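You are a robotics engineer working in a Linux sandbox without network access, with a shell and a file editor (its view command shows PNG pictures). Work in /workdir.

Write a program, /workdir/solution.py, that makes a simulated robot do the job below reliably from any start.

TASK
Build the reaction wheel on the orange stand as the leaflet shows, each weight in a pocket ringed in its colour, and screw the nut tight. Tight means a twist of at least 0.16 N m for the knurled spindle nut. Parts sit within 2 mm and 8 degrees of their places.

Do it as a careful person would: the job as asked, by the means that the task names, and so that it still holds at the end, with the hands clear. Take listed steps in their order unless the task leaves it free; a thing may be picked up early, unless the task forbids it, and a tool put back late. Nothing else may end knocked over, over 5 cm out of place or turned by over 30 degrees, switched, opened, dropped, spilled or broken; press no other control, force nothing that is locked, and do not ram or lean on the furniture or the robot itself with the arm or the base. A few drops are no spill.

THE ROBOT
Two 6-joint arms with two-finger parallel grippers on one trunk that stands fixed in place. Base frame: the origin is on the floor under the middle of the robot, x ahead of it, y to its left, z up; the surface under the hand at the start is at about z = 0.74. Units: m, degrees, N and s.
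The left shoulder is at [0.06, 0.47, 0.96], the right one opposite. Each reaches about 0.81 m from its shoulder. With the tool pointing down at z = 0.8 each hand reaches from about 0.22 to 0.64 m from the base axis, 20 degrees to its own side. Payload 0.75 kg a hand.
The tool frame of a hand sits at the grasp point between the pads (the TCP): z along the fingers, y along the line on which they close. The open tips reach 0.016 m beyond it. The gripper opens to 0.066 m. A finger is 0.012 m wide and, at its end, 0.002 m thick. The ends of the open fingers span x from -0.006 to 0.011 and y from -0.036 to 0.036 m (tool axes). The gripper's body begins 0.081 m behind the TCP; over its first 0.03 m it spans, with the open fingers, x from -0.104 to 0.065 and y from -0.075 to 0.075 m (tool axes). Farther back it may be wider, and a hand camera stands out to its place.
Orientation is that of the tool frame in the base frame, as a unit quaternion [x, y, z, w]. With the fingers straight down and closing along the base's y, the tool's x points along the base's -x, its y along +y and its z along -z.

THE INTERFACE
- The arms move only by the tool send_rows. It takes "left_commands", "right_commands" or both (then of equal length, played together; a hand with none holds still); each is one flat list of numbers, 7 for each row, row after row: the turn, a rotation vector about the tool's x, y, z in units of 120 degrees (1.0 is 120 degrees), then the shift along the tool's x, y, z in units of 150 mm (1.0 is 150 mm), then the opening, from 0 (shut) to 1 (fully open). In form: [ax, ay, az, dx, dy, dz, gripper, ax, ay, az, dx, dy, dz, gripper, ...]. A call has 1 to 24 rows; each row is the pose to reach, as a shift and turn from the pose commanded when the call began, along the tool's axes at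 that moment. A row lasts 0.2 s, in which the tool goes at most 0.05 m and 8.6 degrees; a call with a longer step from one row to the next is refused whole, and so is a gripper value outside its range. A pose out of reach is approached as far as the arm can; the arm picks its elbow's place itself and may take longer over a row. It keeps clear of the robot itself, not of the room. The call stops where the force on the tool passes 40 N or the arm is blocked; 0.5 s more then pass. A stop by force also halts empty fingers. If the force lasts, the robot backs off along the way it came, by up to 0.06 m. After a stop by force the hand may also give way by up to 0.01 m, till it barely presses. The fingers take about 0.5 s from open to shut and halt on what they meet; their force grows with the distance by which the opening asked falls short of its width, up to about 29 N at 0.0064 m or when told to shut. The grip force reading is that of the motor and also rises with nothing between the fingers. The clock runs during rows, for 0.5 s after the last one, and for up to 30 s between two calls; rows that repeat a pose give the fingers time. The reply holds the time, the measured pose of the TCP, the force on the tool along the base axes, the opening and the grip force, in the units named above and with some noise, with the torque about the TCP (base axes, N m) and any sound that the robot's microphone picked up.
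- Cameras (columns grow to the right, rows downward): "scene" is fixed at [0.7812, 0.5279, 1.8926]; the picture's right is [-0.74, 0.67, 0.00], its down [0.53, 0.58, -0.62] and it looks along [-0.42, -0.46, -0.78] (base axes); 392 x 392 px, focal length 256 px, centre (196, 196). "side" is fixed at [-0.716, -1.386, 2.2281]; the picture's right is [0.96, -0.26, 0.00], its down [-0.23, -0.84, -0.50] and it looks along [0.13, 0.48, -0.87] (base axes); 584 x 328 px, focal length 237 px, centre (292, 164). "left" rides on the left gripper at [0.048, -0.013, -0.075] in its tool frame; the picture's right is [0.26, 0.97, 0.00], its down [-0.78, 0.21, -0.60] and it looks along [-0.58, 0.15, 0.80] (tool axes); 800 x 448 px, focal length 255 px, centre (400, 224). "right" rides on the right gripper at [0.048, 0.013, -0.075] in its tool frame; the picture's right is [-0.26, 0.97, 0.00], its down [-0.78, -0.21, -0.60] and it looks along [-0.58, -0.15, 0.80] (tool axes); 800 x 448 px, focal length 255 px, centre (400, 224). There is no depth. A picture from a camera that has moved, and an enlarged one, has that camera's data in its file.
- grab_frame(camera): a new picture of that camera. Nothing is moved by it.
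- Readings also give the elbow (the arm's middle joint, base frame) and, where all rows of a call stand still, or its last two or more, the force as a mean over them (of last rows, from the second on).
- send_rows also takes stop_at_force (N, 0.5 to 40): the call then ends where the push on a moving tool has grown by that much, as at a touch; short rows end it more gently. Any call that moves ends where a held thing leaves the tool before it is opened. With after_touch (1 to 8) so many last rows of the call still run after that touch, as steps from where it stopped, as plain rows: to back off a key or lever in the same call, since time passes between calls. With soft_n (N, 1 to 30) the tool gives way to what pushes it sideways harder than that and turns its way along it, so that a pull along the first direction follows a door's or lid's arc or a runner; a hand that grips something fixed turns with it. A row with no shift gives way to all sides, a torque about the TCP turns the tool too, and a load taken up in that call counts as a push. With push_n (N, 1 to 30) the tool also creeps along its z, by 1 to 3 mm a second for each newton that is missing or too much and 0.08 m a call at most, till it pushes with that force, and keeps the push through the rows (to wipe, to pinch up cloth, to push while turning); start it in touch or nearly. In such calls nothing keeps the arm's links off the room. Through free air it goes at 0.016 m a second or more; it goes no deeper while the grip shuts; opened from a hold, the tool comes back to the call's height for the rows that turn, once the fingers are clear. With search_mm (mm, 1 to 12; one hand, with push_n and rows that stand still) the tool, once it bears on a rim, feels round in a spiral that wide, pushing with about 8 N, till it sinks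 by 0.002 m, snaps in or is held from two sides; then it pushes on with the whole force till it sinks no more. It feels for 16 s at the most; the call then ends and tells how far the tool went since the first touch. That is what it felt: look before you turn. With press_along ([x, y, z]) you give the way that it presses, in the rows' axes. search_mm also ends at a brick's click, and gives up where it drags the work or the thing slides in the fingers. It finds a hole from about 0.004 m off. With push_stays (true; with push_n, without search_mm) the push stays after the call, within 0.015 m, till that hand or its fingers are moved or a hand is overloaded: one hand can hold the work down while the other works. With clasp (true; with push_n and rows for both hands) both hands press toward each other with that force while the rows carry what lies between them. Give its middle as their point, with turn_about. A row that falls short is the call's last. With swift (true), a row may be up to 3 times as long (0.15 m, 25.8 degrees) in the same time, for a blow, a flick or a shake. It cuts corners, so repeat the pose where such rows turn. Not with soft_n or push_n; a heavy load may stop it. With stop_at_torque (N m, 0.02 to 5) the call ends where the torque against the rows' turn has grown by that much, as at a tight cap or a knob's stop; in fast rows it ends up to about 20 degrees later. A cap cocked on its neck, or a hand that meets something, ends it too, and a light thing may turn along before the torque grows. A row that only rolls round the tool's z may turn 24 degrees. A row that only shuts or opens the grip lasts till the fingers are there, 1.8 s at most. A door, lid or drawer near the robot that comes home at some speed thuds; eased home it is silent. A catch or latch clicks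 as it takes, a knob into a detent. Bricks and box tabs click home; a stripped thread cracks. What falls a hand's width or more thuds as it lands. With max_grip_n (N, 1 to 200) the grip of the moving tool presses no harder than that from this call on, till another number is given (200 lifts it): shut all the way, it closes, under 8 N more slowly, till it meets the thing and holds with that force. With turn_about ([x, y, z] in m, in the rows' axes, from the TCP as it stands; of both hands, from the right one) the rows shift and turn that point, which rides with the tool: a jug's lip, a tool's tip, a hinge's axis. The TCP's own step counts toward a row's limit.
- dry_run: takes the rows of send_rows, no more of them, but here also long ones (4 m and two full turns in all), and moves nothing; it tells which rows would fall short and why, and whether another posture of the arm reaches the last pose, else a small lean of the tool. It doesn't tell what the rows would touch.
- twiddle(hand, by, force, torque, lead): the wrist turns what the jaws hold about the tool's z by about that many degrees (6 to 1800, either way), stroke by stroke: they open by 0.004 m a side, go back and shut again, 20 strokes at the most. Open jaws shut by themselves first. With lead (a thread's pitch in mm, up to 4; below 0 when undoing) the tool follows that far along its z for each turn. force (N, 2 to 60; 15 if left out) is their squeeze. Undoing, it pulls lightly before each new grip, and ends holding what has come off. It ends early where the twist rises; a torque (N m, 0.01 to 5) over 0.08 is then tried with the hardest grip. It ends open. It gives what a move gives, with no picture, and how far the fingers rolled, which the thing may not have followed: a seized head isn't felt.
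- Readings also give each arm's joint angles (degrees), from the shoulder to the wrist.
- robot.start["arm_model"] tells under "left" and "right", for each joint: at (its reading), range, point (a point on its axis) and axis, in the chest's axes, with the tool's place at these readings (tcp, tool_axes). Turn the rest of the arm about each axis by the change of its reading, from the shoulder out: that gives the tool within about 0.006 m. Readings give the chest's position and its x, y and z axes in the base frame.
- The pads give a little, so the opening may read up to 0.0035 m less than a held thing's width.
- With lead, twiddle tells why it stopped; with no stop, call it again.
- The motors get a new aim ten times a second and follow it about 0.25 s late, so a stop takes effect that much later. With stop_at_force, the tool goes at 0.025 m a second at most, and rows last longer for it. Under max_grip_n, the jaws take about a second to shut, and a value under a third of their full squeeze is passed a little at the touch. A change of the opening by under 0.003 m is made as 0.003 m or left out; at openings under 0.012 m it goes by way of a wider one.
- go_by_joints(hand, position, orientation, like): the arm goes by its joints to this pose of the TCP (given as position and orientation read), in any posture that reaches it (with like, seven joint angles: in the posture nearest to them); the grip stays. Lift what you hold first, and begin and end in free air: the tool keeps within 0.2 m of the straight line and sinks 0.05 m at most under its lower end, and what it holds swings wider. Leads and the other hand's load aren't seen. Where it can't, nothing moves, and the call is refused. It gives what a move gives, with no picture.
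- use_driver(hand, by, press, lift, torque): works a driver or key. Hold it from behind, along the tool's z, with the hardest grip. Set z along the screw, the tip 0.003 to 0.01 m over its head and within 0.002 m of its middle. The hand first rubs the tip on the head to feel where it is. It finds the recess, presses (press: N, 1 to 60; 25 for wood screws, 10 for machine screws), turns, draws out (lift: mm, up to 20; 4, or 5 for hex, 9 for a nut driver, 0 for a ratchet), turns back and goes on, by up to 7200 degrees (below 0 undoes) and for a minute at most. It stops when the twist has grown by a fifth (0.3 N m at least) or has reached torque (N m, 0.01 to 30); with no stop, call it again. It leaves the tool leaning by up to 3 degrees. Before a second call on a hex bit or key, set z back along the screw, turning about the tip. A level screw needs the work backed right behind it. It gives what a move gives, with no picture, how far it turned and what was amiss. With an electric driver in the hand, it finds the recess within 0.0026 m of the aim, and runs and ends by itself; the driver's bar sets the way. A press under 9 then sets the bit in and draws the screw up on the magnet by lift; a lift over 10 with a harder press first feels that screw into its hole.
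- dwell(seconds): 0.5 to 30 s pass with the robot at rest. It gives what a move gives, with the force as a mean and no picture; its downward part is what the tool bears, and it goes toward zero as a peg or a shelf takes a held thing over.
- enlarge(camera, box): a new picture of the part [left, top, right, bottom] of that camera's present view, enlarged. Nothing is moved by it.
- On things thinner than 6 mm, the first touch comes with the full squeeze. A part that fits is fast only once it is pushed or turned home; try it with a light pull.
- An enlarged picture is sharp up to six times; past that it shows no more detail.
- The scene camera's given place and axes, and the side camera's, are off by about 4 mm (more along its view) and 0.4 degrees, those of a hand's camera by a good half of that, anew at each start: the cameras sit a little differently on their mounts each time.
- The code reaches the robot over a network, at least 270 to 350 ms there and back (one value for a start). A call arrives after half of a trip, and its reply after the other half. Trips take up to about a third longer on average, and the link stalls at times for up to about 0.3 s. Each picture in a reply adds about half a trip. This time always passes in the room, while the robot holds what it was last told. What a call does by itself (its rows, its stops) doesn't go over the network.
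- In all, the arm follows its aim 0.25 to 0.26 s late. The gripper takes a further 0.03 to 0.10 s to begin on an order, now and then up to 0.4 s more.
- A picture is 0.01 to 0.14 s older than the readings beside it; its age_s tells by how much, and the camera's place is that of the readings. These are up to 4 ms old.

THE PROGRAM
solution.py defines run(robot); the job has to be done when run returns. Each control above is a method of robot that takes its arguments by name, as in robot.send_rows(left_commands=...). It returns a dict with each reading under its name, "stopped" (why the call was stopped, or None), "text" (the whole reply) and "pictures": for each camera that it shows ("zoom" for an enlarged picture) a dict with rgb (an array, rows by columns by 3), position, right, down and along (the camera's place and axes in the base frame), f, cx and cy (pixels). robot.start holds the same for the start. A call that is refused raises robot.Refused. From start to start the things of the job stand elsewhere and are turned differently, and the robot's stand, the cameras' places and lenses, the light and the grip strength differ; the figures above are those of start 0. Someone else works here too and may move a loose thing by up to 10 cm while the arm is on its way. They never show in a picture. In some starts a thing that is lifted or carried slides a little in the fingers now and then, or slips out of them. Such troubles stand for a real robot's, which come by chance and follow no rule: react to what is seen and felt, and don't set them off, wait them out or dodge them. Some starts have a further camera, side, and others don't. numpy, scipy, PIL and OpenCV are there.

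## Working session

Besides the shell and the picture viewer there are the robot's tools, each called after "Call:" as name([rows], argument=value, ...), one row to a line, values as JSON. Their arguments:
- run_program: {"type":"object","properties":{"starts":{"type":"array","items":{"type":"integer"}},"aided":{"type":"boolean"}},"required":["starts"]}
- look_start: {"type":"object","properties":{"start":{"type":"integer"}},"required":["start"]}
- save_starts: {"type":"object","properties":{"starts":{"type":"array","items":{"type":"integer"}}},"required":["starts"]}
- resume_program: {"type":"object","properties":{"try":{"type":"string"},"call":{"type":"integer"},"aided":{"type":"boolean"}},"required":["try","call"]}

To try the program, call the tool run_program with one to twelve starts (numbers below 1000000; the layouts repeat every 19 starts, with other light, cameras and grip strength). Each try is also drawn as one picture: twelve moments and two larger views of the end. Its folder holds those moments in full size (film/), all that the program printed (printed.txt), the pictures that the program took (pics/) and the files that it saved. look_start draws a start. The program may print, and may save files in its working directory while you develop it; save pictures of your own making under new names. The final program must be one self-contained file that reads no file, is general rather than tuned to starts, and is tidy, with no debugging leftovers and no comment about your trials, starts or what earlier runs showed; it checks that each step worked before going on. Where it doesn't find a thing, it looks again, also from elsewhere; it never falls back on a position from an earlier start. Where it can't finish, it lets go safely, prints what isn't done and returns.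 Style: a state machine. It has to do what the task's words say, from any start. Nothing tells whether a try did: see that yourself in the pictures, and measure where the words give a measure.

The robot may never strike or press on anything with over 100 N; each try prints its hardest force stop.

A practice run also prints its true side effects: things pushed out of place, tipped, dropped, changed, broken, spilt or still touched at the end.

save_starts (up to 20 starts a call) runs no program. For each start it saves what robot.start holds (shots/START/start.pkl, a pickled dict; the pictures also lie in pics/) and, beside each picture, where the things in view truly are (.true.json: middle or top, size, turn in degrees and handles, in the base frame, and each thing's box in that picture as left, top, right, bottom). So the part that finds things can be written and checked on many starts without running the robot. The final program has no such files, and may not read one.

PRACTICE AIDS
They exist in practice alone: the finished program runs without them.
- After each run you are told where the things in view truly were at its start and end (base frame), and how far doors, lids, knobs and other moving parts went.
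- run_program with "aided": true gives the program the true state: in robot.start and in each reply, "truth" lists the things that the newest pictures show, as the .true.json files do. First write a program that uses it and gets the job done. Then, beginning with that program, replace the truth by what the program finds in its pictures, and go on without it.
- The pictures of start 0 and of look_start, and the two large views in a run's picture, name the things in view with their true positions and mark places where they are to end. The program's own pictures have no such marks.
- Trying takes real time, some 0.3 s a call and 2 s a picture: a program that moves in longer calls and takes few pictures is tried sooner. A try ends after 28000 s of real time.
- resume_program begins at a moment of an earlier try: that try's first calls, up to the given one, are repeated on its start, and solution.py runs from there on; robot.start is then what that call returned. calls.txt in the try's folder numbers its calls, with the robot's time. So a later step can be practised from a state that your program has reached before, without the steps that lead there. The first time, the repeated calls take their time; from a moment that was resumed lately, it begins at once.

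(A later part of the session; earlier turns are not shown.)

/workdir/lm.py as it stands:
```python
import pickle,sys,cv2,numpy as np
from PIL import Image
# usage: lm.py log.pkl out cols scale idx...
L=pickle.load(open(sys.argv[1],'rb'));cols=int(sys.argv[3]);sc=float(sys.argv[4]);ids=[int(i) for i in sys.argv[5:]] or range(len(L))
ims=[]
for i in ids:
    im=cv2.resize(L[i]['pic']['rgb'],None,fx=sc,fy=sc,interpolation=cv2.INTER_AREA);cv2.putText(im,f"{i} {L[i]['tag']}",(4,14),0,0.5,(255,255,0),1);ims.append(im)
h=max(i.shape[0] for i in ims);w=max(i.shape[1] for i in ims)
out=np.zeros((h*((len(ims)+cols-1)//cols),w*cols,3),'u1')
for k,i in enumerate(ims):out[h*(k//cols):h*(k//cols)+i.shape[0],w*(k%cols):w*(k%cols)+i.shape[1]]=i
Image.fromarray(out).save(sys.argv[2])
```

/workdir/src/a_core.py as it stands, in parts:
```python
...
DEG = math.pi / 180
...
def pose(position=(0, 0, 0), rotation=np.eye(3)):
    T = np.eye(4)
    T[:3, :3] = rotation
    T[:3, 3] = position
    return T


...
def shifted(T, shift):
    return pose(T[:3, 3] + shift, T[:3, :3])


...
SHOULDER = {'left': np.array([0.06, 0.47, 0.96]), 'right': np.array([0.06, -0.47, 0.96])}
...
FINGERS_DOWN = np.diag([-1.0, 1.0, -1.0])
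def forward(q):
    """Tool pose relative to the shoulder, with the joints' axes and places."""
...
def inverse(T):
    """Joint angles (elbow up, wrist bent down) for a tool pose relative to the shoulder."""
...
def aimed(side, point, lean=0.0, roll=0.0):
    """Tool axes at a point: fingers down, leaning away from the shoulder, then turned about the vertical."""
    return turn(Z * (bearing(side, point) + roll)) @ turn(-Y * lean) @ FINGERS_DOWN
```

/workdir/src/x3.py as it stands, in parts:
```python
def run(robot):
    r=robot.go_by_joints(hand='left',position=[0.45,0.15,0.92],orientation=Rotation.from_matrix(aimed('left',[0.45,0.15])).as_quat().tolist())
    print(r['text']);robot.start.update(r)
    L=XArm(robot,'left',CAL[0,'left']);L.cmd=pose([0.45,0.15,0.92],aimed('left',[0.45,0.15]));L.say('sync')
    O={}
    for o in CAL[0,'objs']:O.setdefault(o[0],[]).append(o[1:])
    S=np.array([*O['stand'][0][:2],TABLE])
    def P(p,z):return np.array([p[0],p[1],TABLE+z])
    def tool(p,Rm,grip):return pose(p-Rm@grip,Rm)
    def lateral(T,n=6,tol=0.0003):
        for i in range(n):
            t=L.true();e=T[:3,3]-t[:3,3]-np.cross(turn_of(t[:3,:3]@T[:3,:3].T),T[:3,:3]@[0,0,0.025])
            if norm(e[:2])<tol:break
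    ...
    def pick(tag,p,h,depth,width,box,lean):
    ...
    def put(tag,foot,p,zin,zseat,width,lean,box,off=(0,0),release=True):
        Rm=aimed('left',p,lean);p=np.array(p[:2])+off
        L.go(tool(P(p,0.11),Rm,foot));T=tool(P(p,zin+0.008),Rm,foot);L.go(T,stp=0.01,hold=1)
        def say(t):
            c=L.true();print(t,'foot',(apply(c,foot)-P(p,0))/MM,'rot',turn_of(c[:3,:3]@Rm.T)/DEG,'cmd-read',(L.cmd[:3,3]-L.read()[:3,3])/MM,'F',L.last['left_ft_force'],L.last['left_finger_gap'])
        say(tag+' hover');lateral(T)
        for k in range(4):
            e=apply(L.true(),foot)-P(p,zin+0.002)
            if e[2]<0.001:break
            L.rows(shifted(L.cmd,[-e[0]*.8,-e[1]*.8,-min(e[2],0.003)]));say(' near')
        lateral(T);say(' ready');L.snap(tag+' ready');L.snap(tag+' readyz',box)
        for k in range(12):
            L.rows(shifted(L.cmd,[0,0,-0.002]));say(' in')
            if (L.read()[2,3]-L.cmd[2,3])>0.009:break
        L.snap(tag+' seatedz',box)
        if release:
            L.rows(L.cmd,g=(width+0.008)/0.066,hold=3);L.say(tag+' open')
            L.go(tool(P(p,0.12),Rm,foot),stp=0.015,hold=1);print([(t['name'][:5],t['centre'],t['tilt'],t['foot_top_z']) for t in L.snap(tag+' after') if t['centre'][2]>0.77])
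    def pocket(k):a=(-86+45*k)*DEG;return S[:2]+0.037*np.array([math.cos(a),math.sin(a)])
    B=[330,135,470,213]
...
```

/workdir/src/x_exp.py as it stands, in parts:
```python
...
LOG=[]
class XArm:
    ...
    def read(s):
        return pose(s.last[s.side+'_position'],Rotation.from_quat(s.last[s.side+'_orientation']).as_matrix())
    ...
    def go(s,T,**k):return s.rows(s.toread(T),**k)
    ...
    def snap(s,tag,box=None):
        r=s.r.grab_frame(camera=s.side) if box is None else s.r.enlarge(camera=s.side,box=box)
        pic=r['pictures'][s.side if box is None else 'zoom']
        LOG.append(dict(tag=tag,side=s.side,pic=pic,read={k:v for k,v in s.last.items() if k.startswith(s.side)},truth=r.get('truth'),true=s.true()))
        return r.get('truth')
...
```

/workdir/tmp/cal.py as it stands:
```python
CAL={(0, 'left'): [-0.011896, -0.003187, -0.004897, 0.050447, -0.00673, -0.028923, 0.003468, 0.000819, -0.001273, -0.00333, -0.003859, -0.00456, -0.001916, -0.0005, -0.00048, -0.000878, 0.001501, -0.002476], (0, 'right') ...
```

Call:
resume_program(try="008_start0", call=83, aided=true)

```text
start 0: the program ran to its end; ended at 270 s after 140 calls; force stops 0; side effects: none; picture: runs/010_start0/film.png
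truly, at the start (base frame, m): spacer ring middle [0.4, 0.207, 0.745], turned -93.0 degrees; pocketed reaction wheel middle [0.555, 0.369, 0.751], turned -61.0 degrees; brass rim weight middle [0.371, -0.063, 0.75], turned -86.0 degrees; steel rim weight middle [0.369, 0.055, 0.75], turned -113.0 degrees; aluminium rim weight middle [0.327, -0.113, 0.75], turned -63.0 degrees; steel rim weight middle [0.552, -0.109, 0.75], turned -74.0 degrees; brass rim weight middle [0.382, -0.005, 0.75], turned -55.0 degrees; steel rim weight middle [0.397, -0.145, 0.75], turned -106.0 degrees; steel rim weight middle [0.497, -0.061, 0.75], turned -85.0 degrees; clamp disc middle [0.589, -0.025, 0.746], turned -84.0 degrees; knurled spindle nut middle [0.513, 0.229, 0.747], turned -57.0 degrees
truly, at the end (base frame, m): pocketed reaction wheel middle [0.492, 0.11, 0.805], turned -91.0 degrees; brass rim weight middle [0.371, -0.063, 0.75], turned -86.0 degrees; steel rim weight middle [0.517, 0.083, 0.807], turned -103.0 degrees; aluminium rim weight middle [0.462, 0.104, 0.816], turned -40.0 degrees; brass rim weight middle [0.493, 0.147, 0.807], turned -35.0 degrees; steel rim weight middle [0.397, -0.145, 0.75], turned -106.0 degrees; steel rim weight middle [0.497, -0.061, 0.75], turned -85.0 degrees; clamp disc middle [0.589, -0.025, 0.746], turned -84.0 degrees; knurled spindle nut middle [0.513, 0.229, 0.747], turned -57.0 degrees; leaflet middle [0.773, 0.233, 0.873], turned -95.0 degrees
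)]
  lateral 5 [ 0.72 -0.13  2.15]
alu down t231 pos [ 325.53 -111.09   26.66] ('err', array([-0.69,  0.08, -2.22]), array([0.13, 0.09, 0.05])) cmd-read [ 3.82 -5.23  9.  ] F [-1.2, 3.4, 1.5] Tq [-0.05, 0.03, 0.02] gap 0.0257 0.0 []
alu shut t233 pos [ 326.05 -110.67   26.34] ('err', array([-0.17,  0.49, -2.54]), array([0.2 , 0.19, 0.05])) cmd-read [ 3.32 -5.63  9.3 ] F [-2.1, 3.8, 1.1] Tq [-0.08, -0.1, 0.01] gap 0.0125 28.8 []
foot in hand [ 8.6   0.   25.04]
alu up t236 pos [ 323.54 -104.13  106.79]  cmd-read [ 2.84 -7.07 29.78] F [0.5, -0.7, -2.5] Tq [-0.09, 0.0, 0.01] gap 0.0125 28.9 []
alu hover foot [-0.97  4.33 71.03] rot [0.49 0.4  0.15] cmd-read [ 0.87 -4.05  2.92] F [0.2, -0.4, 0.9] 0.0125
  lateral 5 [0.16 0.54 6.83]
  lateral 5 [-0.34 -0.36  7.44]
 ready foot [ 0.05  0.55 66.48] rot [0.7  0.82 0.06] cmd-read [ 2.15 -4.39  7.42] F [-0.3, 0.4, 0.6] 0.0125
 in foot [ 0.08  0.49 66.39] rot [0.64 0.7  0.02] cmd-read [ 2.15 -4.39  5.52] F [0.0, 0.6, 0.9] 0.0125
 in foot [ 0.41  0.13 66.01] rot [0.57 0.61 0.13] cmd-read [ 1.85 -4.09  3.92] F [-0.3, 0.3, 1.8] 0.0125
 in foot [ 1.03 -0.69 65.12] rot [0.4  0.44 0.01] cmd-read [ 1.25 -3.39  2.82] F [0.2, -0.9, 2.6] 0.0125
 in foot [ 1.37 -1.05 64.73] rot [ 0.34  0.32 -0.03] cmd-read [ 0.95 -3.09  1.22] F [-1.4, 1.2, 4.4] 0.0125
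 in foot [ 2.1  -1.69 64.65] rot [0.13 0.16 0.06] cmd-read [ 0.25 -2.59 -0.68] F [-1.5, 2.3, 6.8] 0.0125
 in foot [ 2.33 -1.94 64.47] rot [0.08 0.06 0.06] cmd-read [ 0.05 -2.39 -2.48] F [-3.1, 1.8, 7.7] 0.0125
 in foot [ 3.16 -2.66 63.98] rot [-0.11 -0.1   0.05] cmd-read [-0.75 -1.79 -3.98] F [-0.8, 1.7, 9.1] 0.0125
 in foot [ 3.64 -3.16 62.57] rot [-0.24 -0.18 -0.12] cmd-read [-1.25 -1.39 -4.58] F [-1.3, 1.7, 10.1] 0.0122
 in foot [ 3.9  -3.59 61.8 ] rot [-0.2  -0.35 -0.14] cmd-read [-1.45 -0.99 -5.78] F [-1.4, 2.0, 9.8] 0.0125
 in foot [ 4.4  -4.16 61.5 ] rot [-0.49 -0.46 -0.18] cmd-read [-1.95 -0.59 -7.48] F [-3.1, 2.1, 11.5] 0.0125
 in foot [ 5.1  -4.51 61.25] rot [-0.48 -0.71 -0.15] cmd-read [-2.55 -0.29 -9.18] F [-3.9, 2.7, 13.9] 0.0125
alu open t268 pos [457.68 105.57  81.29]  cmd-read [-1.55 -1.69 -2.98] F [-0.5, 1.4, 6.6] Tq [0.06, -0.06, 0.02] gap 0.0228 0.1 []
[('space', [0.492, 0.11, 0.789], 0, [0.784, 0.794]), ('pocke', [0.492, 0.11, 0.805], 0, [0.794, 0.817]), ('steel', [0.517, 0.083, 0.807], 0, [0.797, 0.817]), ('alumi', [0.462, 0.104, 0.816], 0, [0.806, 0.826]), ('brass', [0.493, 0.147, 0.807], 0, [0.797, 0.817]), ('leafl', [0.773, 0.233, 0.873], 0, [0.74, 1.005])]
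```

```bash
cd /workdir && head -75 runs/010_start0/printed.txt | sed 's/array//g' | cut -c1-200;python3 lm.py runs/010_start0/log.pkl tmp/m.png 3 0.66
```

```text
time: 110.9
left_position: [0.4482, 0.1521, 0.9018]
left_orientation: [0.336, 0.942, 0.006, -0.02]
left_ft_force: [4.7, -3.8, -0.9]
left_wrist_torque: [0.01, 0.08, -0.01]
left_finger_gap: 0.0379
left_grip_force: 0.1
left_joint angles: [39.3, 34.5, 0.0, 69.4, 0.1, 78.5, 0.0]
left_elbow: [0.2302, 0.3309, 1.1732]
right_position: [0.2995, -0.3488, 0.9503]
right_orientation: [0.0, 1.0, 0.003, 0.0]
right_ft_force: [0.1, 0.3, 0.9]
right_wrist_torque: [-0.01, 0.01, -0.02]
right_finger_gap: 0.066
right_grip_force: 0.0
right_joint angles: [26.6, -12.9, 0.0, 125.6, 0.4, 67.1, 26.4]
right_elbow: [0.052, -0.4742, 1.266]
chest position: [-0.0001, 0.0002, 0.96]
chest axes: [[1.0, 0.0, 0.0], [0.0, 1.0, 0.0], [0.0, 0.0, 1.0]]
sync t111 pos [449.17 149.03 158.99]  cmd-read [ 1.8 -2.1 18.2] F [4.7, -3.8, -0.9] Tq [0.01, 0.08, -0.01] gap 0.0379 0.1 []
  lateral 5 [ 0.21 -1.01  2.97]
steel down t129 pos [368.66  56.26  25.35] ('err', ([-0.27,  1.15, -3.07]), ([-0.1 ,  0.08, -0.1 ])) cmd-read [ 2.75 -3.96  8.62] F [0.2, -0.6, -0.8] Tq [0.05, 0.02, -0.02] gap 0.0259 0.0 []
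steel shut t131 pos [368.68  56.45  25.26] ('err', ([-0.25,  1.34, -3.16]), ([ 0.02,  0.02, -0.19])) cmd-read [ 2.75 -4.16  8.72] F [-0.7, 1.1, -0.9] Tq [-0.12, -0.02, 0.04] gap 0.0125 29.0 []
foot in hand [ 5.26  0.   24.74]
steel up t134 pos [365.29  60.76 116.38]  cmd-read [ 3.8  -5.61 20.37] F [0.0, -0.3, -2.9] Tq [-0.1, -0.08, 0.0] gap 0.0125 29.4 []
steel hover foot [-2.26  1.62 70.29] rot [0.61 0.69 0.17] cmd-read [ 2.04 -1.29  3.66] F [-0.4, -0.2, 0.4] 0.0125
  lateral 3 [ 0.14 -0.03  9.95]
  lateral 0 [ 0.14 -0.03  9.95]
 ready foot [-0.17  0.04 64.17] rot [0.86 0.96 0.08] cmd-read [ 4.02 -2.93  9.76] F [-4.2, 4.1, 0.8] 0.0125
 in foot [-0.28  0.11 63.38] rot [1.01 1.02 0.09] cmd-read [ 4.12 -2.93  8.56] F [-3.2, 1.9, 0.6] 0.0125
 in foot [-0.28 -0.1  62.58] rot [1.   1.02 0.09] cmd-read [ 4.12 -2.73  7.36] F [-2.1, 1.0, 1.6] 0.0125
 in foot [ 0.01 -0.21 61.18] rot [1.   1.02 0.08] cmd-read [ 3.82 -2.63  6.76] F [-2.6, 1.8, 2.0] 0.0125
 in foot [-0.03 -0.19 59.77] rot [1.03 1.13 0.18] cmd-read [ 3.82 -2.63  6.16] F [-3.2, 3.0, 1.7] 0.0125
 in foot [-0.04 -0.31 58.17] rot [1.03 1.14 0.17] cmd-read [ 3.82 -2.53  5.76] F [-3.3, 2.3, 1.5] 0.0125
 in foot [ 0.36 -0.21 56.96] rot [1.04 1.13 0.06] cmd-read [ 3.42 -2.63  4.96] F [-4.1, 2.8, 4.3] 0.0125
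 in foot [ 0.39 -0.45 56.67] rot [1.   1.03 0.06] cmd-read [ 3.42 -2.43  3.26] F [-4.9, 3.5, 5.7] 0.0125
 in foot [ 0.1  -0.92 56.26] rot [ 0.88  0.94 -0.21] cmd-read [ 3.72 -2.03  1.66] F [-6.2, 4.5, 9.6] 0.0125
 in foot [ 0.25 -1.34 55.66] rot [ 0.7   0.76 -0.38] cmd-read [ 3.62 -1.73  0.26] F [-6.5, 5.4, 10.1] 0.0125
 in foot [ 0.25 -1.64 55.36] rot [ 0.7   0.76 -0.38] cmd-read [ 3.62 -1.43 -1.44] F [-8.5, 6.2, 11.3] 0.0125
 in foot [-0.05 -2.15 54.87] rot [ 0.69  0.76 -0.38] cmd-read [ 3.92 -0.93 -2.94] F [-9.1, 6.9, 13.3] 0.0125
 in foot [ 0.08 -2.49 54.68] rot [ 0.65  0.65 -0.38] cmd-read [ 3.82 -0.63 -4.74] F [-10.1, 8.2, 14.5] 0.0125
steel open t157 pos [520.37  79.01  79.87]  cmd-read [ 2.62  3.97 -4.64] F [-1.8, 0.9, 11.2] Tq [0.22, 0.1, 0.05] gap 0.0226 0.2 []
[('space', [0.492, 0.11, 0.789], 0, [0.784, 0.794]), ('pocke', [0.492, 0.11, 0.805], 0, [0.794, 0.817]), ('steel', [0.518, 0.084, 0.807], 0, [0.797, 0.817]), ('leafl', [0.773, 0.233, 0.873], 0, [0.74,
  lateral 2 [-0.11 -0.19  3.16]
brass down t173 pos [381.9   -4.91  25.31] ('err', ([ 0.22,  0.05, -3.11]), ([ 0.38,  0.21, -0.24])) cmd-read [ 3.69 -4.44  7.13] F [-2.0, 4.0, 1.1] Tq [-0.1, -0.03, 0.0] gap 0.0257 0.1 []
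brass shut t175 pos [382.22  -5.11  25.22] ('err', ([ 0.54, -0.16, -3.2 ]), ([ 0.49,  0.15, -0.32])) cmd-read [ 3.39 -4.24  7.23] F [-2.0, 2.9, 0.6] Tq [-0.07, -0.03, 0.02] gap 0.0125 28.9 []
foot in hand [ 6.66  0.   24.33]
brass up t178 pos [377.86   0.78 110.69]  cmd-read [ 3.96 -5.74 26.07] F [0.6, 1.1, -2.4] Tq [-0.09, -0.09, 0.02] gap 0.0125 29.0 []
brass hover foot [-1.9   2.51 69.81] rot [ 0.51  0.63 -0.2 ] cmd-read [ 1.69 -2.22  4.15] F [-0.1, -0.7, 1.0] 0.0125
  lateral 5 [0.07 0.65 7.81]
  lateral 5 [0.52 0.14 9.14]
 ready foot [ 0.39  0.82 65.1 ] rot [ 0.75  0.91 -0.3 ] cmd-read [ 4.15 -2.5   8.85] F [-1.7, 2.1, 0.0] 0.0125
 in foot [ 0.49  0.82 65.1 ] rot [ 0.75  0.91 -0.3 ] cmd-read [ 4.05 -2.5   6.85] F [-1.5, 1.3, 1.3] 0.0125
 in foot [ 0.78  0.82 64.6 ] rot [ 0.75  0.91 -0.3 ] cmd-read [ 3.75 -2.5   5.35] F [-1.4, 0.8, 0.3] 0.0125
 in foot [ 0.87  0.48 62.1 ] rot [ 0.75  0.91 -0.31] cmd-read [ 3.65 -2.2   5.85] F [-0.8, 1.5, 0.1] 0.0125
 in foot [ 1.75 -0.16 62.1 ] rot [ 0.52  0.63 -0.32] cmd-read [ 2.85 -1.7   3.85] F [-0.3, -0.3, 1.2] 0.0125
 in foot [ 2.04 -0.38 60.7 ] rot [ 0.52  0.63 -0.33] cmd-read [ 2.55 -1.5   3.25] F [0.0, -0.8, 0.5] 0.0125
 in foot [ 1.7  -0.01 58.92] rot [ 0.58  0.49 -0.33] cmd-read [ 2.95 -1.9   3.05] F [-0.3, -0.2, 1.6] 0.0125
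 in foot [ 1.89 -0.24 56.62] rot [ 0.57  0.5  -0.34] cmd-read [ 2.75 -1.7   3.35] F [-0.3, -0.4, 1.4] 0.0125
 in foot [ 2.42 -0.48 56.13] rot [ 0.53  0.39 -0.34] cmd-read [ 2.25 -1.5   1.85] F [-0.9, 1.2, 4.3] 0.0125
 in foot [ 3.13 -0.66 55.52] rot [ 0.38  0.31 -0.4 ] cmd-read [ 1.55 -1.4   0.45] F [-0.7, 0.4, 4.5] 0.0125
 in foot [ 3.46 -0.7  55.02] rot [ 0.34  0.21 -0.4 ] cmd-read [ 1.25 -1.4  -1.05] F [-1.4, 2.3, 5.0] 0.0125
 in foot [ 4.   -0.64 54.83] rot [ 0.3  0.1 -0.4] cmd-read [ 0.75 -1.5  -2.85] F [-3.6, 2.7, 8.6] 0.0125
 in foot [ 4.84 -0.75 54.43] rot [ 0.12 -0.07 -0.41] cmd-read [-0.05 -1.5  -4.45] F [-3.7, 3.1, 13.0] 0.0125
brass open t210 pos [497.67 149.15  79.8 ]  cmd-read [-2.65 -4.   -4.55] F [-1.6, 3.5, 11.8] Tq [0.0, 0.27, -0.07] gap 0.0223 0.0 []
[('space', [0.492, 0.11, 0.789], 0, [0.784, 0.794]), ('pocke', [0.492, 0.11, 0.805], 0, [0.794, 0.817]), ('steel', [0.52, 0.085, 0.807], 0, [0.797, 0.817]), ('brass', [0.491, 0.147, 0.807], 0, [0.797,
  lateral 5 [ 0.72 -0.13  2.15]
alu down t231 pos [ 325.53 -111.09   26.66] ('err', ([-0.69,  0.08, -2.22]), ([0.13, 0.09, 0.05])) cmd-read [ 3.82 -5.23  9.  ] F [-1.2, 3.4, 1.5] Tq [-0.05, 0.03, 0.02] gap 0.0257 0.0 []
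alu shut t233 pos [ 326.05 -110.67   26.34] ('err', ([-0.17,  0.49, -2.54]), ([0.2 , 0.19, 0.05])) cmd-read [ 3.32 -5.63  9.3 ] F [-2.1, 3.8, 1.1] Tq [-0.08, -0.1, 0.01] gap 0.0125 28.8 []
foot in hand [ 8.6   0.   25.04]
alu up t236 pos [ 323.54 -104.13  106.79]  cmd-read [ 2.84 -7.07 29.78] F [0.5, -0.7, -2.5] Tq [-0.09, 0.0, 0.01] gap 0.0125 28.9 []
alu hover foot [-0.97  4.33 71.03] rot [0.49 0.4  0.15] cmd-read [ 0.87 -4.05  2.92] F [0.2, -0.4, 0.9] 0.0125
  lateral 5 [0.16 0.54 6.83]
  lateral 5 [-0.34 -0.36  7.44]
 ready foot [ 0.05  0.55 66.48] rot [0.7  0.82 0.06] cmd-read [ 2.15 -4.39  7.42] F [-0.3, 0.4, 0.6] 0.0125
```

View /workdir/tmp/m.png

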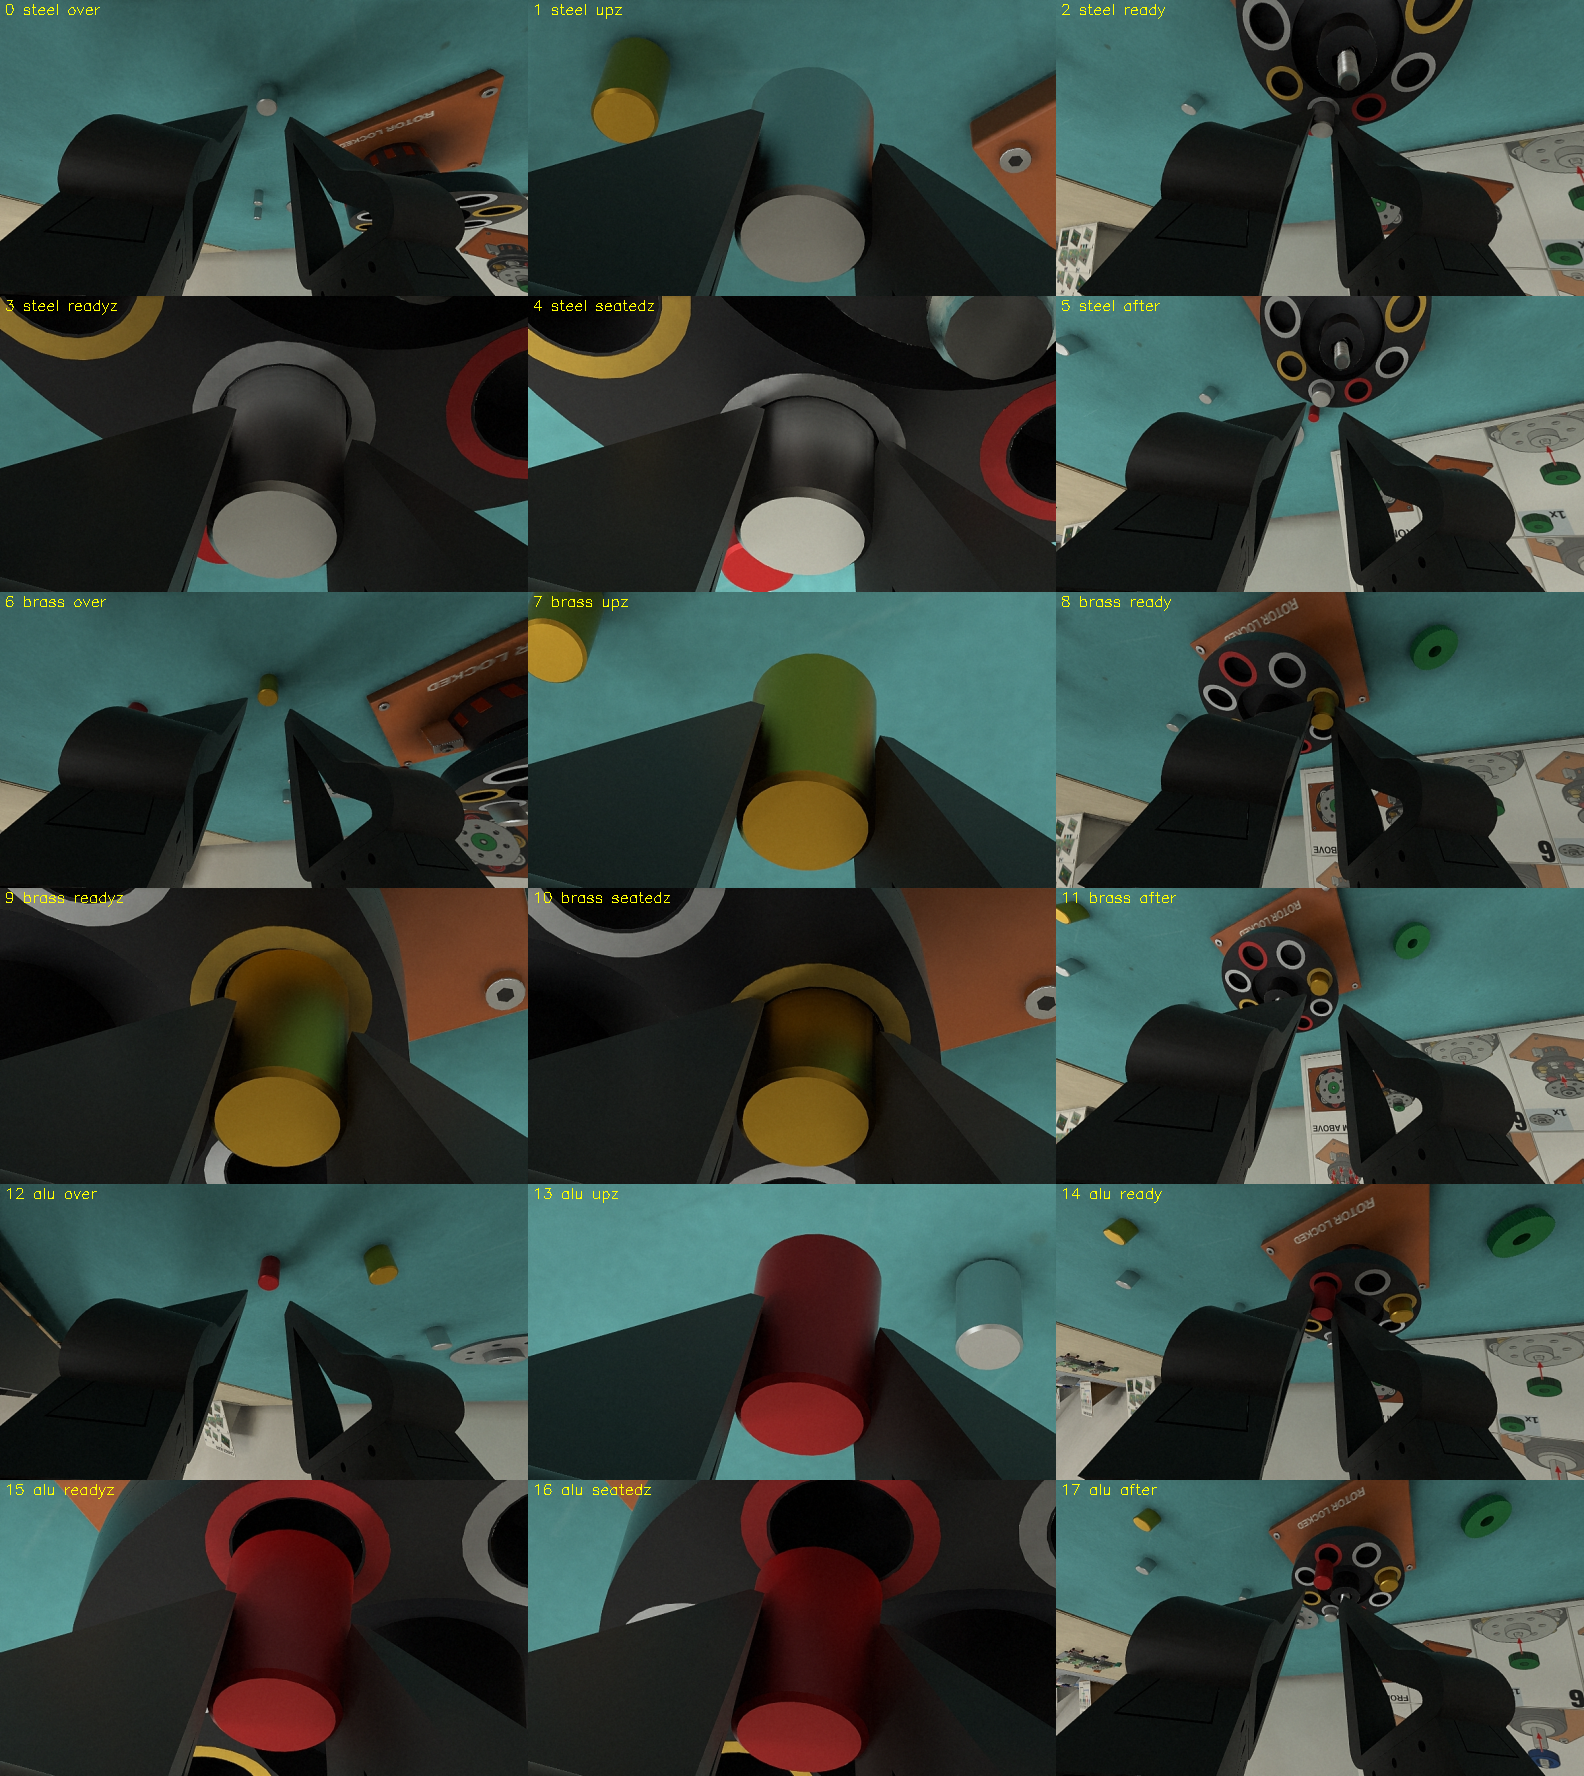

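```bash
cd /workdir && grep -n "21[0-4]\.. s" runs/010_start0/calls.txt; python3 - <<'EOF'
s=open('src/x3.py').read()
head,tail=s.split("    def pocket(k)")
head=head.replace("""    r=robot.go_by_joints(hand='left',position=[0.45,0.15,0.92],orientation=Rotation.from_matrix(aimed('left',[0.45,0.15])).as_quat().tolist())
    print(r['text']);robot.start.update(r)
    L=XArm(robot,'left',CAL[0,'left']);L.cmd=pose([0.45,0.15,0.92],aimed('left',[0.45,0.15]));L.say('sync')
""","""    LL=XArm(robot,'left',CAL[0,'left']);RR=XArm(robot,'right',CAL[0,'right']);L=LL
    LL.cmd=shifted(forward(inverse(shifted(LL.read(),-SHOULDER['left']))+np.array([0,-1.5,0,0,-0.3,0])*DEG)[0],SHOULDER['left'])
""").replace("aimed('left'","aimed(L.side").replace("L.last['left_ft_force'],L.last['left_finger_gap']","L.last[L.side+'_ft_force'],L.last[L.side+'_finger_gap']").replace("if t['centre'][2]>0.77","if t['name'][:2] in('cl','kn')")
head=head.replace("for k in range(12):","for k in range(14):").replace(">0.009:break",">0.007:break")
open('src/x4.py','w').write(head+'''
    B=[280,110,520,244]
    LL.go(pose([0.4,0.3,0.92],aimed('left',[0.4,0.3])))
    L=RR
    foot=pick('disc',O['clamp disc'][0],0.013,0.008,0.026,B,32*DEG)
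    put('disc',foot,[0.36,0.02],0.0,0,0.026,32*DEG,B)
    d=[t for t in L.snap('x') if t['name']=='clamp disc'][0]['centre']
    RR.go(pose([0.3,-0.35,0.92],FINGERS_DOWN));L=LL
    foot=pick('disc',d,0.013,0.008,0.026,B,0)
    put('disc',foot,S,0.097,0.077,0.026,0,B)
    foot=pick('nut',O['knurled spindle nut'][0],0.015,0.012,0.03,B,0)
    put('nut',foot,S,0.097,0.09,0.03,0,B,release=False)
    pickle.dump(LOG,open('log.pkl','wb'))
''')
EOF
cat src/a_core.py tmp/cal.py src/x_exp.py src/x4.py > solution.py
```

```text
172:172 211.9 s send_rows
173:173 212.2 s grab_frame
```

Call:
resume_program(try="010_start0", call=172, aided=true)

```text
start 0: the program ran to its end; ended at 361 s after 125 calls; force stops 0; side effects: rw nut is still touched; picture: runs/011_start0/film.png
truly, at the start (base frame, m): spacer ring middle [0.4, 0.207, 0.745], turned -93.0 degrees; pocketed reaction wheel middle [0.555, 0.369, 0.751], turned -61.0 degrees; brass rim weight middle [0.371, -0.063, 0.75], turned -86.0 degrees; steel rim weight middle [0.369, 0.055, 0.75], turned -113.0 degrees; aluminium rim weight middle [0.327, -0.113, 0.75], turned -63.0 degrees; steel rim weight middle [0.552, -0.109, 0.75], turned -74.0 degrees; brass rim weight middle [0.382, -0.005, 0.75], turned -55.0 degrees; steel rim weight middle [0.397, -0.145, 0.75], turned -106.0 degrees; steel rim weight middle [0.497, -0.061, 0.75], turned -85.0 degrees; clamp disc middle [0.589, -0.025, 0.746], turned -84.0 degrees; knurled spindle nut middle [0.513, 0.229, 0.747], turned -57.0 degrees
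truly, at the end (base frame, m): pocketed reaction wheel middle [0.492, 0.11, 0.805], turned -89.0 degrees; brass rim weight middle [0.371, -0.063, 0.75], turned -86.0 degrees; steel rim weight middle [0.519, 0.084, 0.807], turned -100.0 degrees; aluminium rim weight middle [0.327, -0.113, 0.75], turned -63.0 degrees; brass rim weight middle [0.492, 0.147, 0.807], turned -19.0 degrees; steel rim weight middle [0.397, -0.145, 0.75], turned -106.0 degrees; aluminium rim weight middle [0.573, 0.045, 0.75], turned -112.0 degrees; clamp disc middle [0.492, 0.11, 0.823], turned -37.0 degrees; knurled spindle nut middle [0.493, 0.108, 0.84], turned -68.0 degrees; leaflet middle [0.773, 0.233, 0.873], turned -95.0 degrees
 cmd-read [-1.44  1.7  -1.78] F [1.2, -1.5, 0.3] 0.025
 in foot [ 0.76 -1.29 95.4 ] rot [ 0.05 -0.13  0.15] cmd-read [-1.54  1.8  -3.38] F [1.3, -0.2, 5.3] 0.025
 in foot [ 0.96 -1.5  95.3 ] rot [ 0.05 -0.13  0.16] cmd-read [-1.74  2.   -5.28] F [0.4, -0.2, 6.7] 0.025
 in foot [ 1.41 -1.87 95.28] rot [-0.14 -0.3   0.14] cmd-read [-2.14  2.3  -7.28] F [0.6, -0.5, 7.6] 0.025
disc open t310 pos [495.91 106.3  112.83]  cmd-read [-2.14  2.   -5.58] F [-2.4, 1.8, 4.7] Tq [-0.03, 0.02, -0.03] gap 0.0341 0.0 []
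[('clamp', [0.495, 0.107, 0.839], 24, [0.815, 0.863]), ('knurl', [0.513, 0.229, 0.747], 0, [0.74, 0.755])]
  lateral 5 [-0.47 -0.2   3.2 ]
nut down t330 pos [516.09 227.86  15.7 ] ('err', array([ 0.52,  0.19, -3.3 ]), array([ 0.04,  0.12, -0.03])) cmd-read [-0.15  1.9  -1.93] F [-0.5, 0.3, 0.4] Tq [-0.03, 0.01, 0.0] gap 0.042 0.1 []
nut shut t332 pos [516.2  227.75  15.52] ('err', array([ 0.64,  0.08, -3.48]), array([ 0.15,  0.09, -0.14])) cmd-read [-0.25  2.   -1.73] F [0.8, -0.6, 2.6] Tq [0.02, 0.1, 0.01] gap 0.0288 29.1 []
foot in hand [ 3.48  0.   15.53]
nut up t335 pos [510.85 228.94 120.35]  cmd-read [ 4.81 -1.24 14.58] F [0.3, -2.1, -2.0] Tq [-0.05, -0.11, 0.01] gap 0.0288 29.1 []
nut hover foot [ -1.52  -3.64 110.76] rot [-0.17 -0.06  0.23] cmd-read [ 1.5   3.57 -5.78] F [-6.6, 4.7, 4.2] 0.0288
  lateral 5 [-0.17  0.01 -4.68]
 near foot [ -0.02   0.18 109.42] rot [-0.62 -0.33 -0.45] cmd-read [ 1.62  8.24 -7.48] F [2.4, -3.2, 10.4] 0.0288
 near foot [  0.64  -0.16 108.53] rot [-0.71 -0.55 -0.47] cmd-read [ 1.04  8.4  -9.58] F [2.2, -3.1, 10.9] 0.0288
 near foot [  0.68  -0.13 107.52] rot [-0.9  -0.71 -0.49] cmd-read [  0.53   8.43 -11.58] F [2.8, -4.2, 12.9] 0.0288
 near foot [  1.57  -0.73 106.72] rot [-1.17 -1.1  -0.52] cmd-read [ -0.81   9.03 -13.78] F [2.8, -3.3, 12.7] 0.0288
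  lateral 5 [-0.5  -0.49  9.85]
 ready foot [-0.68 -0.77 95.16] rot [-0.17 -0.04  0.21] cmd-read [-2.14  0.32 -2.18] F [-2.4, 2.4, 0.9] 0.0288
 in foot [-0.68 -0.87 95.16] rot [-0.17 -0.04  0.21] cmd-read [-2.14  0.42 -4.18] F [-1.4, 2.3, -0.1] 0.0288
 in foot [-0.15 -1.64 94.44] rot [-0.36 -0.21  0.2 ] cmd-read [-2.64  1.12 -5.48] F [0.5, 0.5, 2.0] 0.0288
 in foot [ 0.67 -1.86 93.15] rot [-0.4  -0.32  0.19] cmd-read [-3.44  1.32 -6.18] F [0.9, -0.2, 2.1] 0.0288
 in foot [ 0.8  -1.14 90.87] rot [-0.3  -0.35  0.17] cmd-read [-3.54  0.62 -5.88] F [1.7, -0.9, 4.2] 0.0288
 in foot [ 0.9  -1.24 90.77] rot [-0.3  -0.35  0.17] cmd-read [-3.64  0.72 -7.78] F [-0.2, 1.2, 4.9] 0.0288
```

```bash
cd /workdir && cat runs/011_start0/printed.txt | sed 's/array//g' | cut -c1-200 | head -45;python3 lm.py runs/011_start0/log.pkl tmp/m.png 3 0.66
```

```text
  lateral 5 [ 0.51 -0.14 -2.63]
disc down t234 pos [585.33 -27.92  25.18] ('err', ([-0.87, -0.25,  2.29]), ([ 0.97, -1.05,  0.2 ])) cmd-read [-5.88 -3.53 -8.93] F [3.5, 3.6, 6.2] Tq [0.06, -0.14, 0.0] gap 0.0379 0.1 []
disc shut t236 pos [586.38 -29.46  25.4 ] ('err', ([ 0.18, -1.79,  2.52]), ([ 0.79, -0.82, -0.34])) cmd-read [-6.88 -2.03 -9.13] F [1.3, 0.8, 5.1] Tq [0.1, -0.12, -0.03] gap 0.024 28.9 []
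foot in hand [ 9.85  0.   23.91]
disc up t239 pos [584.87 -30.73 109.71]  cmd-read [ 1.4   2.94 26.92] F [1.5, 1.9, -2.6] Tq [0.06, -0.1, 0.0] gap 0.0233 29.0 []
disc hover foot [ 3.17 -1.51  9.54] rot [-0.22 -0.17  0.08] cmd-read [-3.02  1.38 -1.54] F [-1.0, -1.1, 1.1] 0.0233
  lateral 5 [ 1.03  0.17 -0.11]
 near foot [-1.15 -0.73  4.4 ] rot [-0.65 -0.01  0.  ] cmd-read [0.44 3.34 0.56] F [-1.7, -1.9, 1.8] 0.0233
 near foot [-1.43 -0.92  1.75] rot [-0.79  0.17  0.13] cmd-read [1.56 4.03 0.76] F [-2.1, -2.6, 0.4] 0.0233
  lateral 2 [-0.17 -0.14  6.82]
 ready foot [0.2  0.08 1.26] rot [-0.58  0.    0.18] cmd-read [1.64 3.41 1.26] F [-1.7, -2.8, 1.2] 0.0233
 in foot [ 0.68 -0.29  0.53] rot [-0.66  0.08  0.29] cmd-read [ 1.14  3.71 -0.04] F [-2.7, -3.3, 2.2] 0.0233
 in foot [ 1.37  1.11 -0.47] rot [-0.64  0.1   0.19] cmd-read [ 0.44  2.31 -1.04] F [-3.6, -4.3, 5.1] 0.0233
 in foot [ 1.96  2.05 -0.45] rot [-0.34  0.01  0.22] cmd-read [-0.16  1.51 -3.04] F [-3.6, -5.0, 6.7] 0.0233
 in foot [ 2.21  2.65 -0.51] rot [-0.21 -0.2   0.25] cmd-read [-0.36  1.01 -4.94] F [-3.5, -7.2, 8.8] 0.0233
 in foot [ 2.91  3.4  -0.3 ] rot [-0.06 -0.24  0.26] cmd-read [-1.06  0.31 -7.14] F [-5.5, -8.9, 12.1] 0.0233
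disc open t263 pos [363.58  20.5   24.92]  cmd-read [-4.16 -0.39 -6.84] F [-3.1, -5.0, 7.8] Tq [0.02, 0.0, 0.03] gap 0.0341 0.1 []
[('clamp', [0.36, 0.026, 0.746], 0, [0.74, 0.753]), ('knurl', [0.513, 0.229, 0.747], 0, [0.74, 0.755])]
  lateral 2 [ 0.18 -0.14  2.07]
disc down t285 pos [361.57  23.61  18.93] ('err', ([-0.11,  0.1 , -2.07]), ([ 0.11,  0.16, -0.05])) cmd-read [-0.77  0.72 -2.09] F [-2.4, 4.1, 0.0] Tq [-0.03, -0.11, -0.01] gap 0.0377 0.1 []
disc shut t287 pos [361.58  22.93  19.22] ('err', ([-0.1 , -0.59, -1.78]), ([ 0.17,  0.25, -0.04])) cmd-read [-0.77  1.42 -2.39] F [-3.3, 5.2, 1.9] Tq [0.0, -0.1, 0.0] gap 0.025 29.0 []
foot in hand [ 3.34  0.   19.23]
disc up t290 pos [360.56  26.17 120.87]  cmd-read [ 1.2  -2.64 16.06] F [1.2, -0.9, -2.9] Tq [-0.09, -0.01, 0.0] gap 0.025 29.0 []
disc hover foot [  1.59  -1.44 106.9 ] rot [ 0.1  -0.03  0.26] cmd-read [-1.61  1.46 -1.88] F [2.4, -0.9, 0.9] 0.025
  lateral 1 [-0.16 -0.22  2.23]
 near foot [-0.81  0.81 98.51] rot [0.52 0.43 0.3 ] cmd-read [-0.75  0.35  3.52] F [3.3, -2.9, 0.0] 0.025
  lateral 4 [0.08 0.12 5.02]
 ready foot [ -0.07  -0.17 100.  ] rot [0.33 0.25 0.31] cmd-read [-0.84  0.8   2.02] F [2.7, -1.8, -0.4] 0.025
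 in foot [-0.17 -0.27 99.8 ] rot [0.33 0.25 0.31] cmd-read [-0.74  0.9   0.22] F [1.0, -0.9, -0.4] 0.025
 in foot [ 0.6  -0.71 99.21] rot [0.25 0.04 0.19] cmd-read [-1.44  1.3  -1.18] F [2.1, -0.5, -0.3] 0.025
 in foot [ 0.72 -1.06 98.19] rot [ 0.1  -0.02  0.18] cmd-read [-1.54  1.6  -2.18] F [-0.5, -0.2, 0.4] 0.025
 in foot [ 0.66 -1.19 95.8 ] rot [ 0.05 -0.13  0.15] cmd-read [-1.44  1.7  -1.78] F [1.2, -1.5, 0.3] 0.025
 in foot [ 0.76 -1.29 95.4 ] rot [ 0.05 -0.13  0.15] cmd-read [-1.54  1.8  -3.38] F [1.3, -0.2, 5.3] 0.025
 in foot [ 0.96 -1.5  95.3 ] rot [ 0.05 -0.13  0.16] cmd-read [-1.74  2.   -5.28] F [0.4, -0.2, 6.7] 0.025
 in foot [ 1.41 -1.87 95.28] rot [-0.14 -0.3   0.14] cmd-read [-2.14  2.3  -7.28] F [0.6, -0.5, 7.6] 0.025
disc open t310 pos [495.91 106.3  112.83]  cmd-read [-2.14  2.   -5.58] F [-2.4, 1.8, 4.7] Tq [-0.03, 0.02, -0.03] gap 0.0341 0.0 []
[('clamp', [0.495, 0.107, 0.839], 24, [0.815, 0.863]), ('knurl', [0.513, 0.229, 0.747], 0, [0.74, 0.755])]
  lateral 5 [-0.47 -0.2   3.2 ]
nut down t330 pos [516.09 227.86  15.7 ] ('err', ([ 0.52,  0.19, -3.3 ]), ([ 0.04,  0.12, -0.03])) cmd-read [-0.15  1.9  -1.93] F [-0.5, 0.3, 0.4] Tq [-0.03, 0.01, 0.0] gap 0.042 0.1 []
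nut shut t332 pos [516.2  227.75  15.52] ('err', ([ 0.64,  0.08, -3.48]), ([ 0.15,  0.09, -0.14])) cmd-read [-0.25  2.   -1.73] F [0.8, -0.6, 2.6] Tq [0.02, 0.1, 0.01] gap 0.0288 29.1 []
foot in hand [ 3.48  0.   15.53]
nut up t335 pos [510.85 228.94 120.35]  cmd-read [ 4.81 -1.24 14.58] F [0.3, -2.1, -2.0] Tq [-0.05, -0.11, 0.01] gap 0.0288 29.1 []
nut hover foot [ -1.52  -3.64 110.76] rot [-0.17 -0.06  0.23] cmd-read [ 1.5   3.57 -5.78] F [-6.6, 4.7, 4.2] 0.0288
  lateral 5 [-0.17  0.01 -4.68]
 near foot [ -0.02   0.18 109.42] rot [-0.62 -0.33 -0.45] cmd-read [ 1.62  8.24 -7.48] F [2.4, -3.2, 10.4] 0.0288
```

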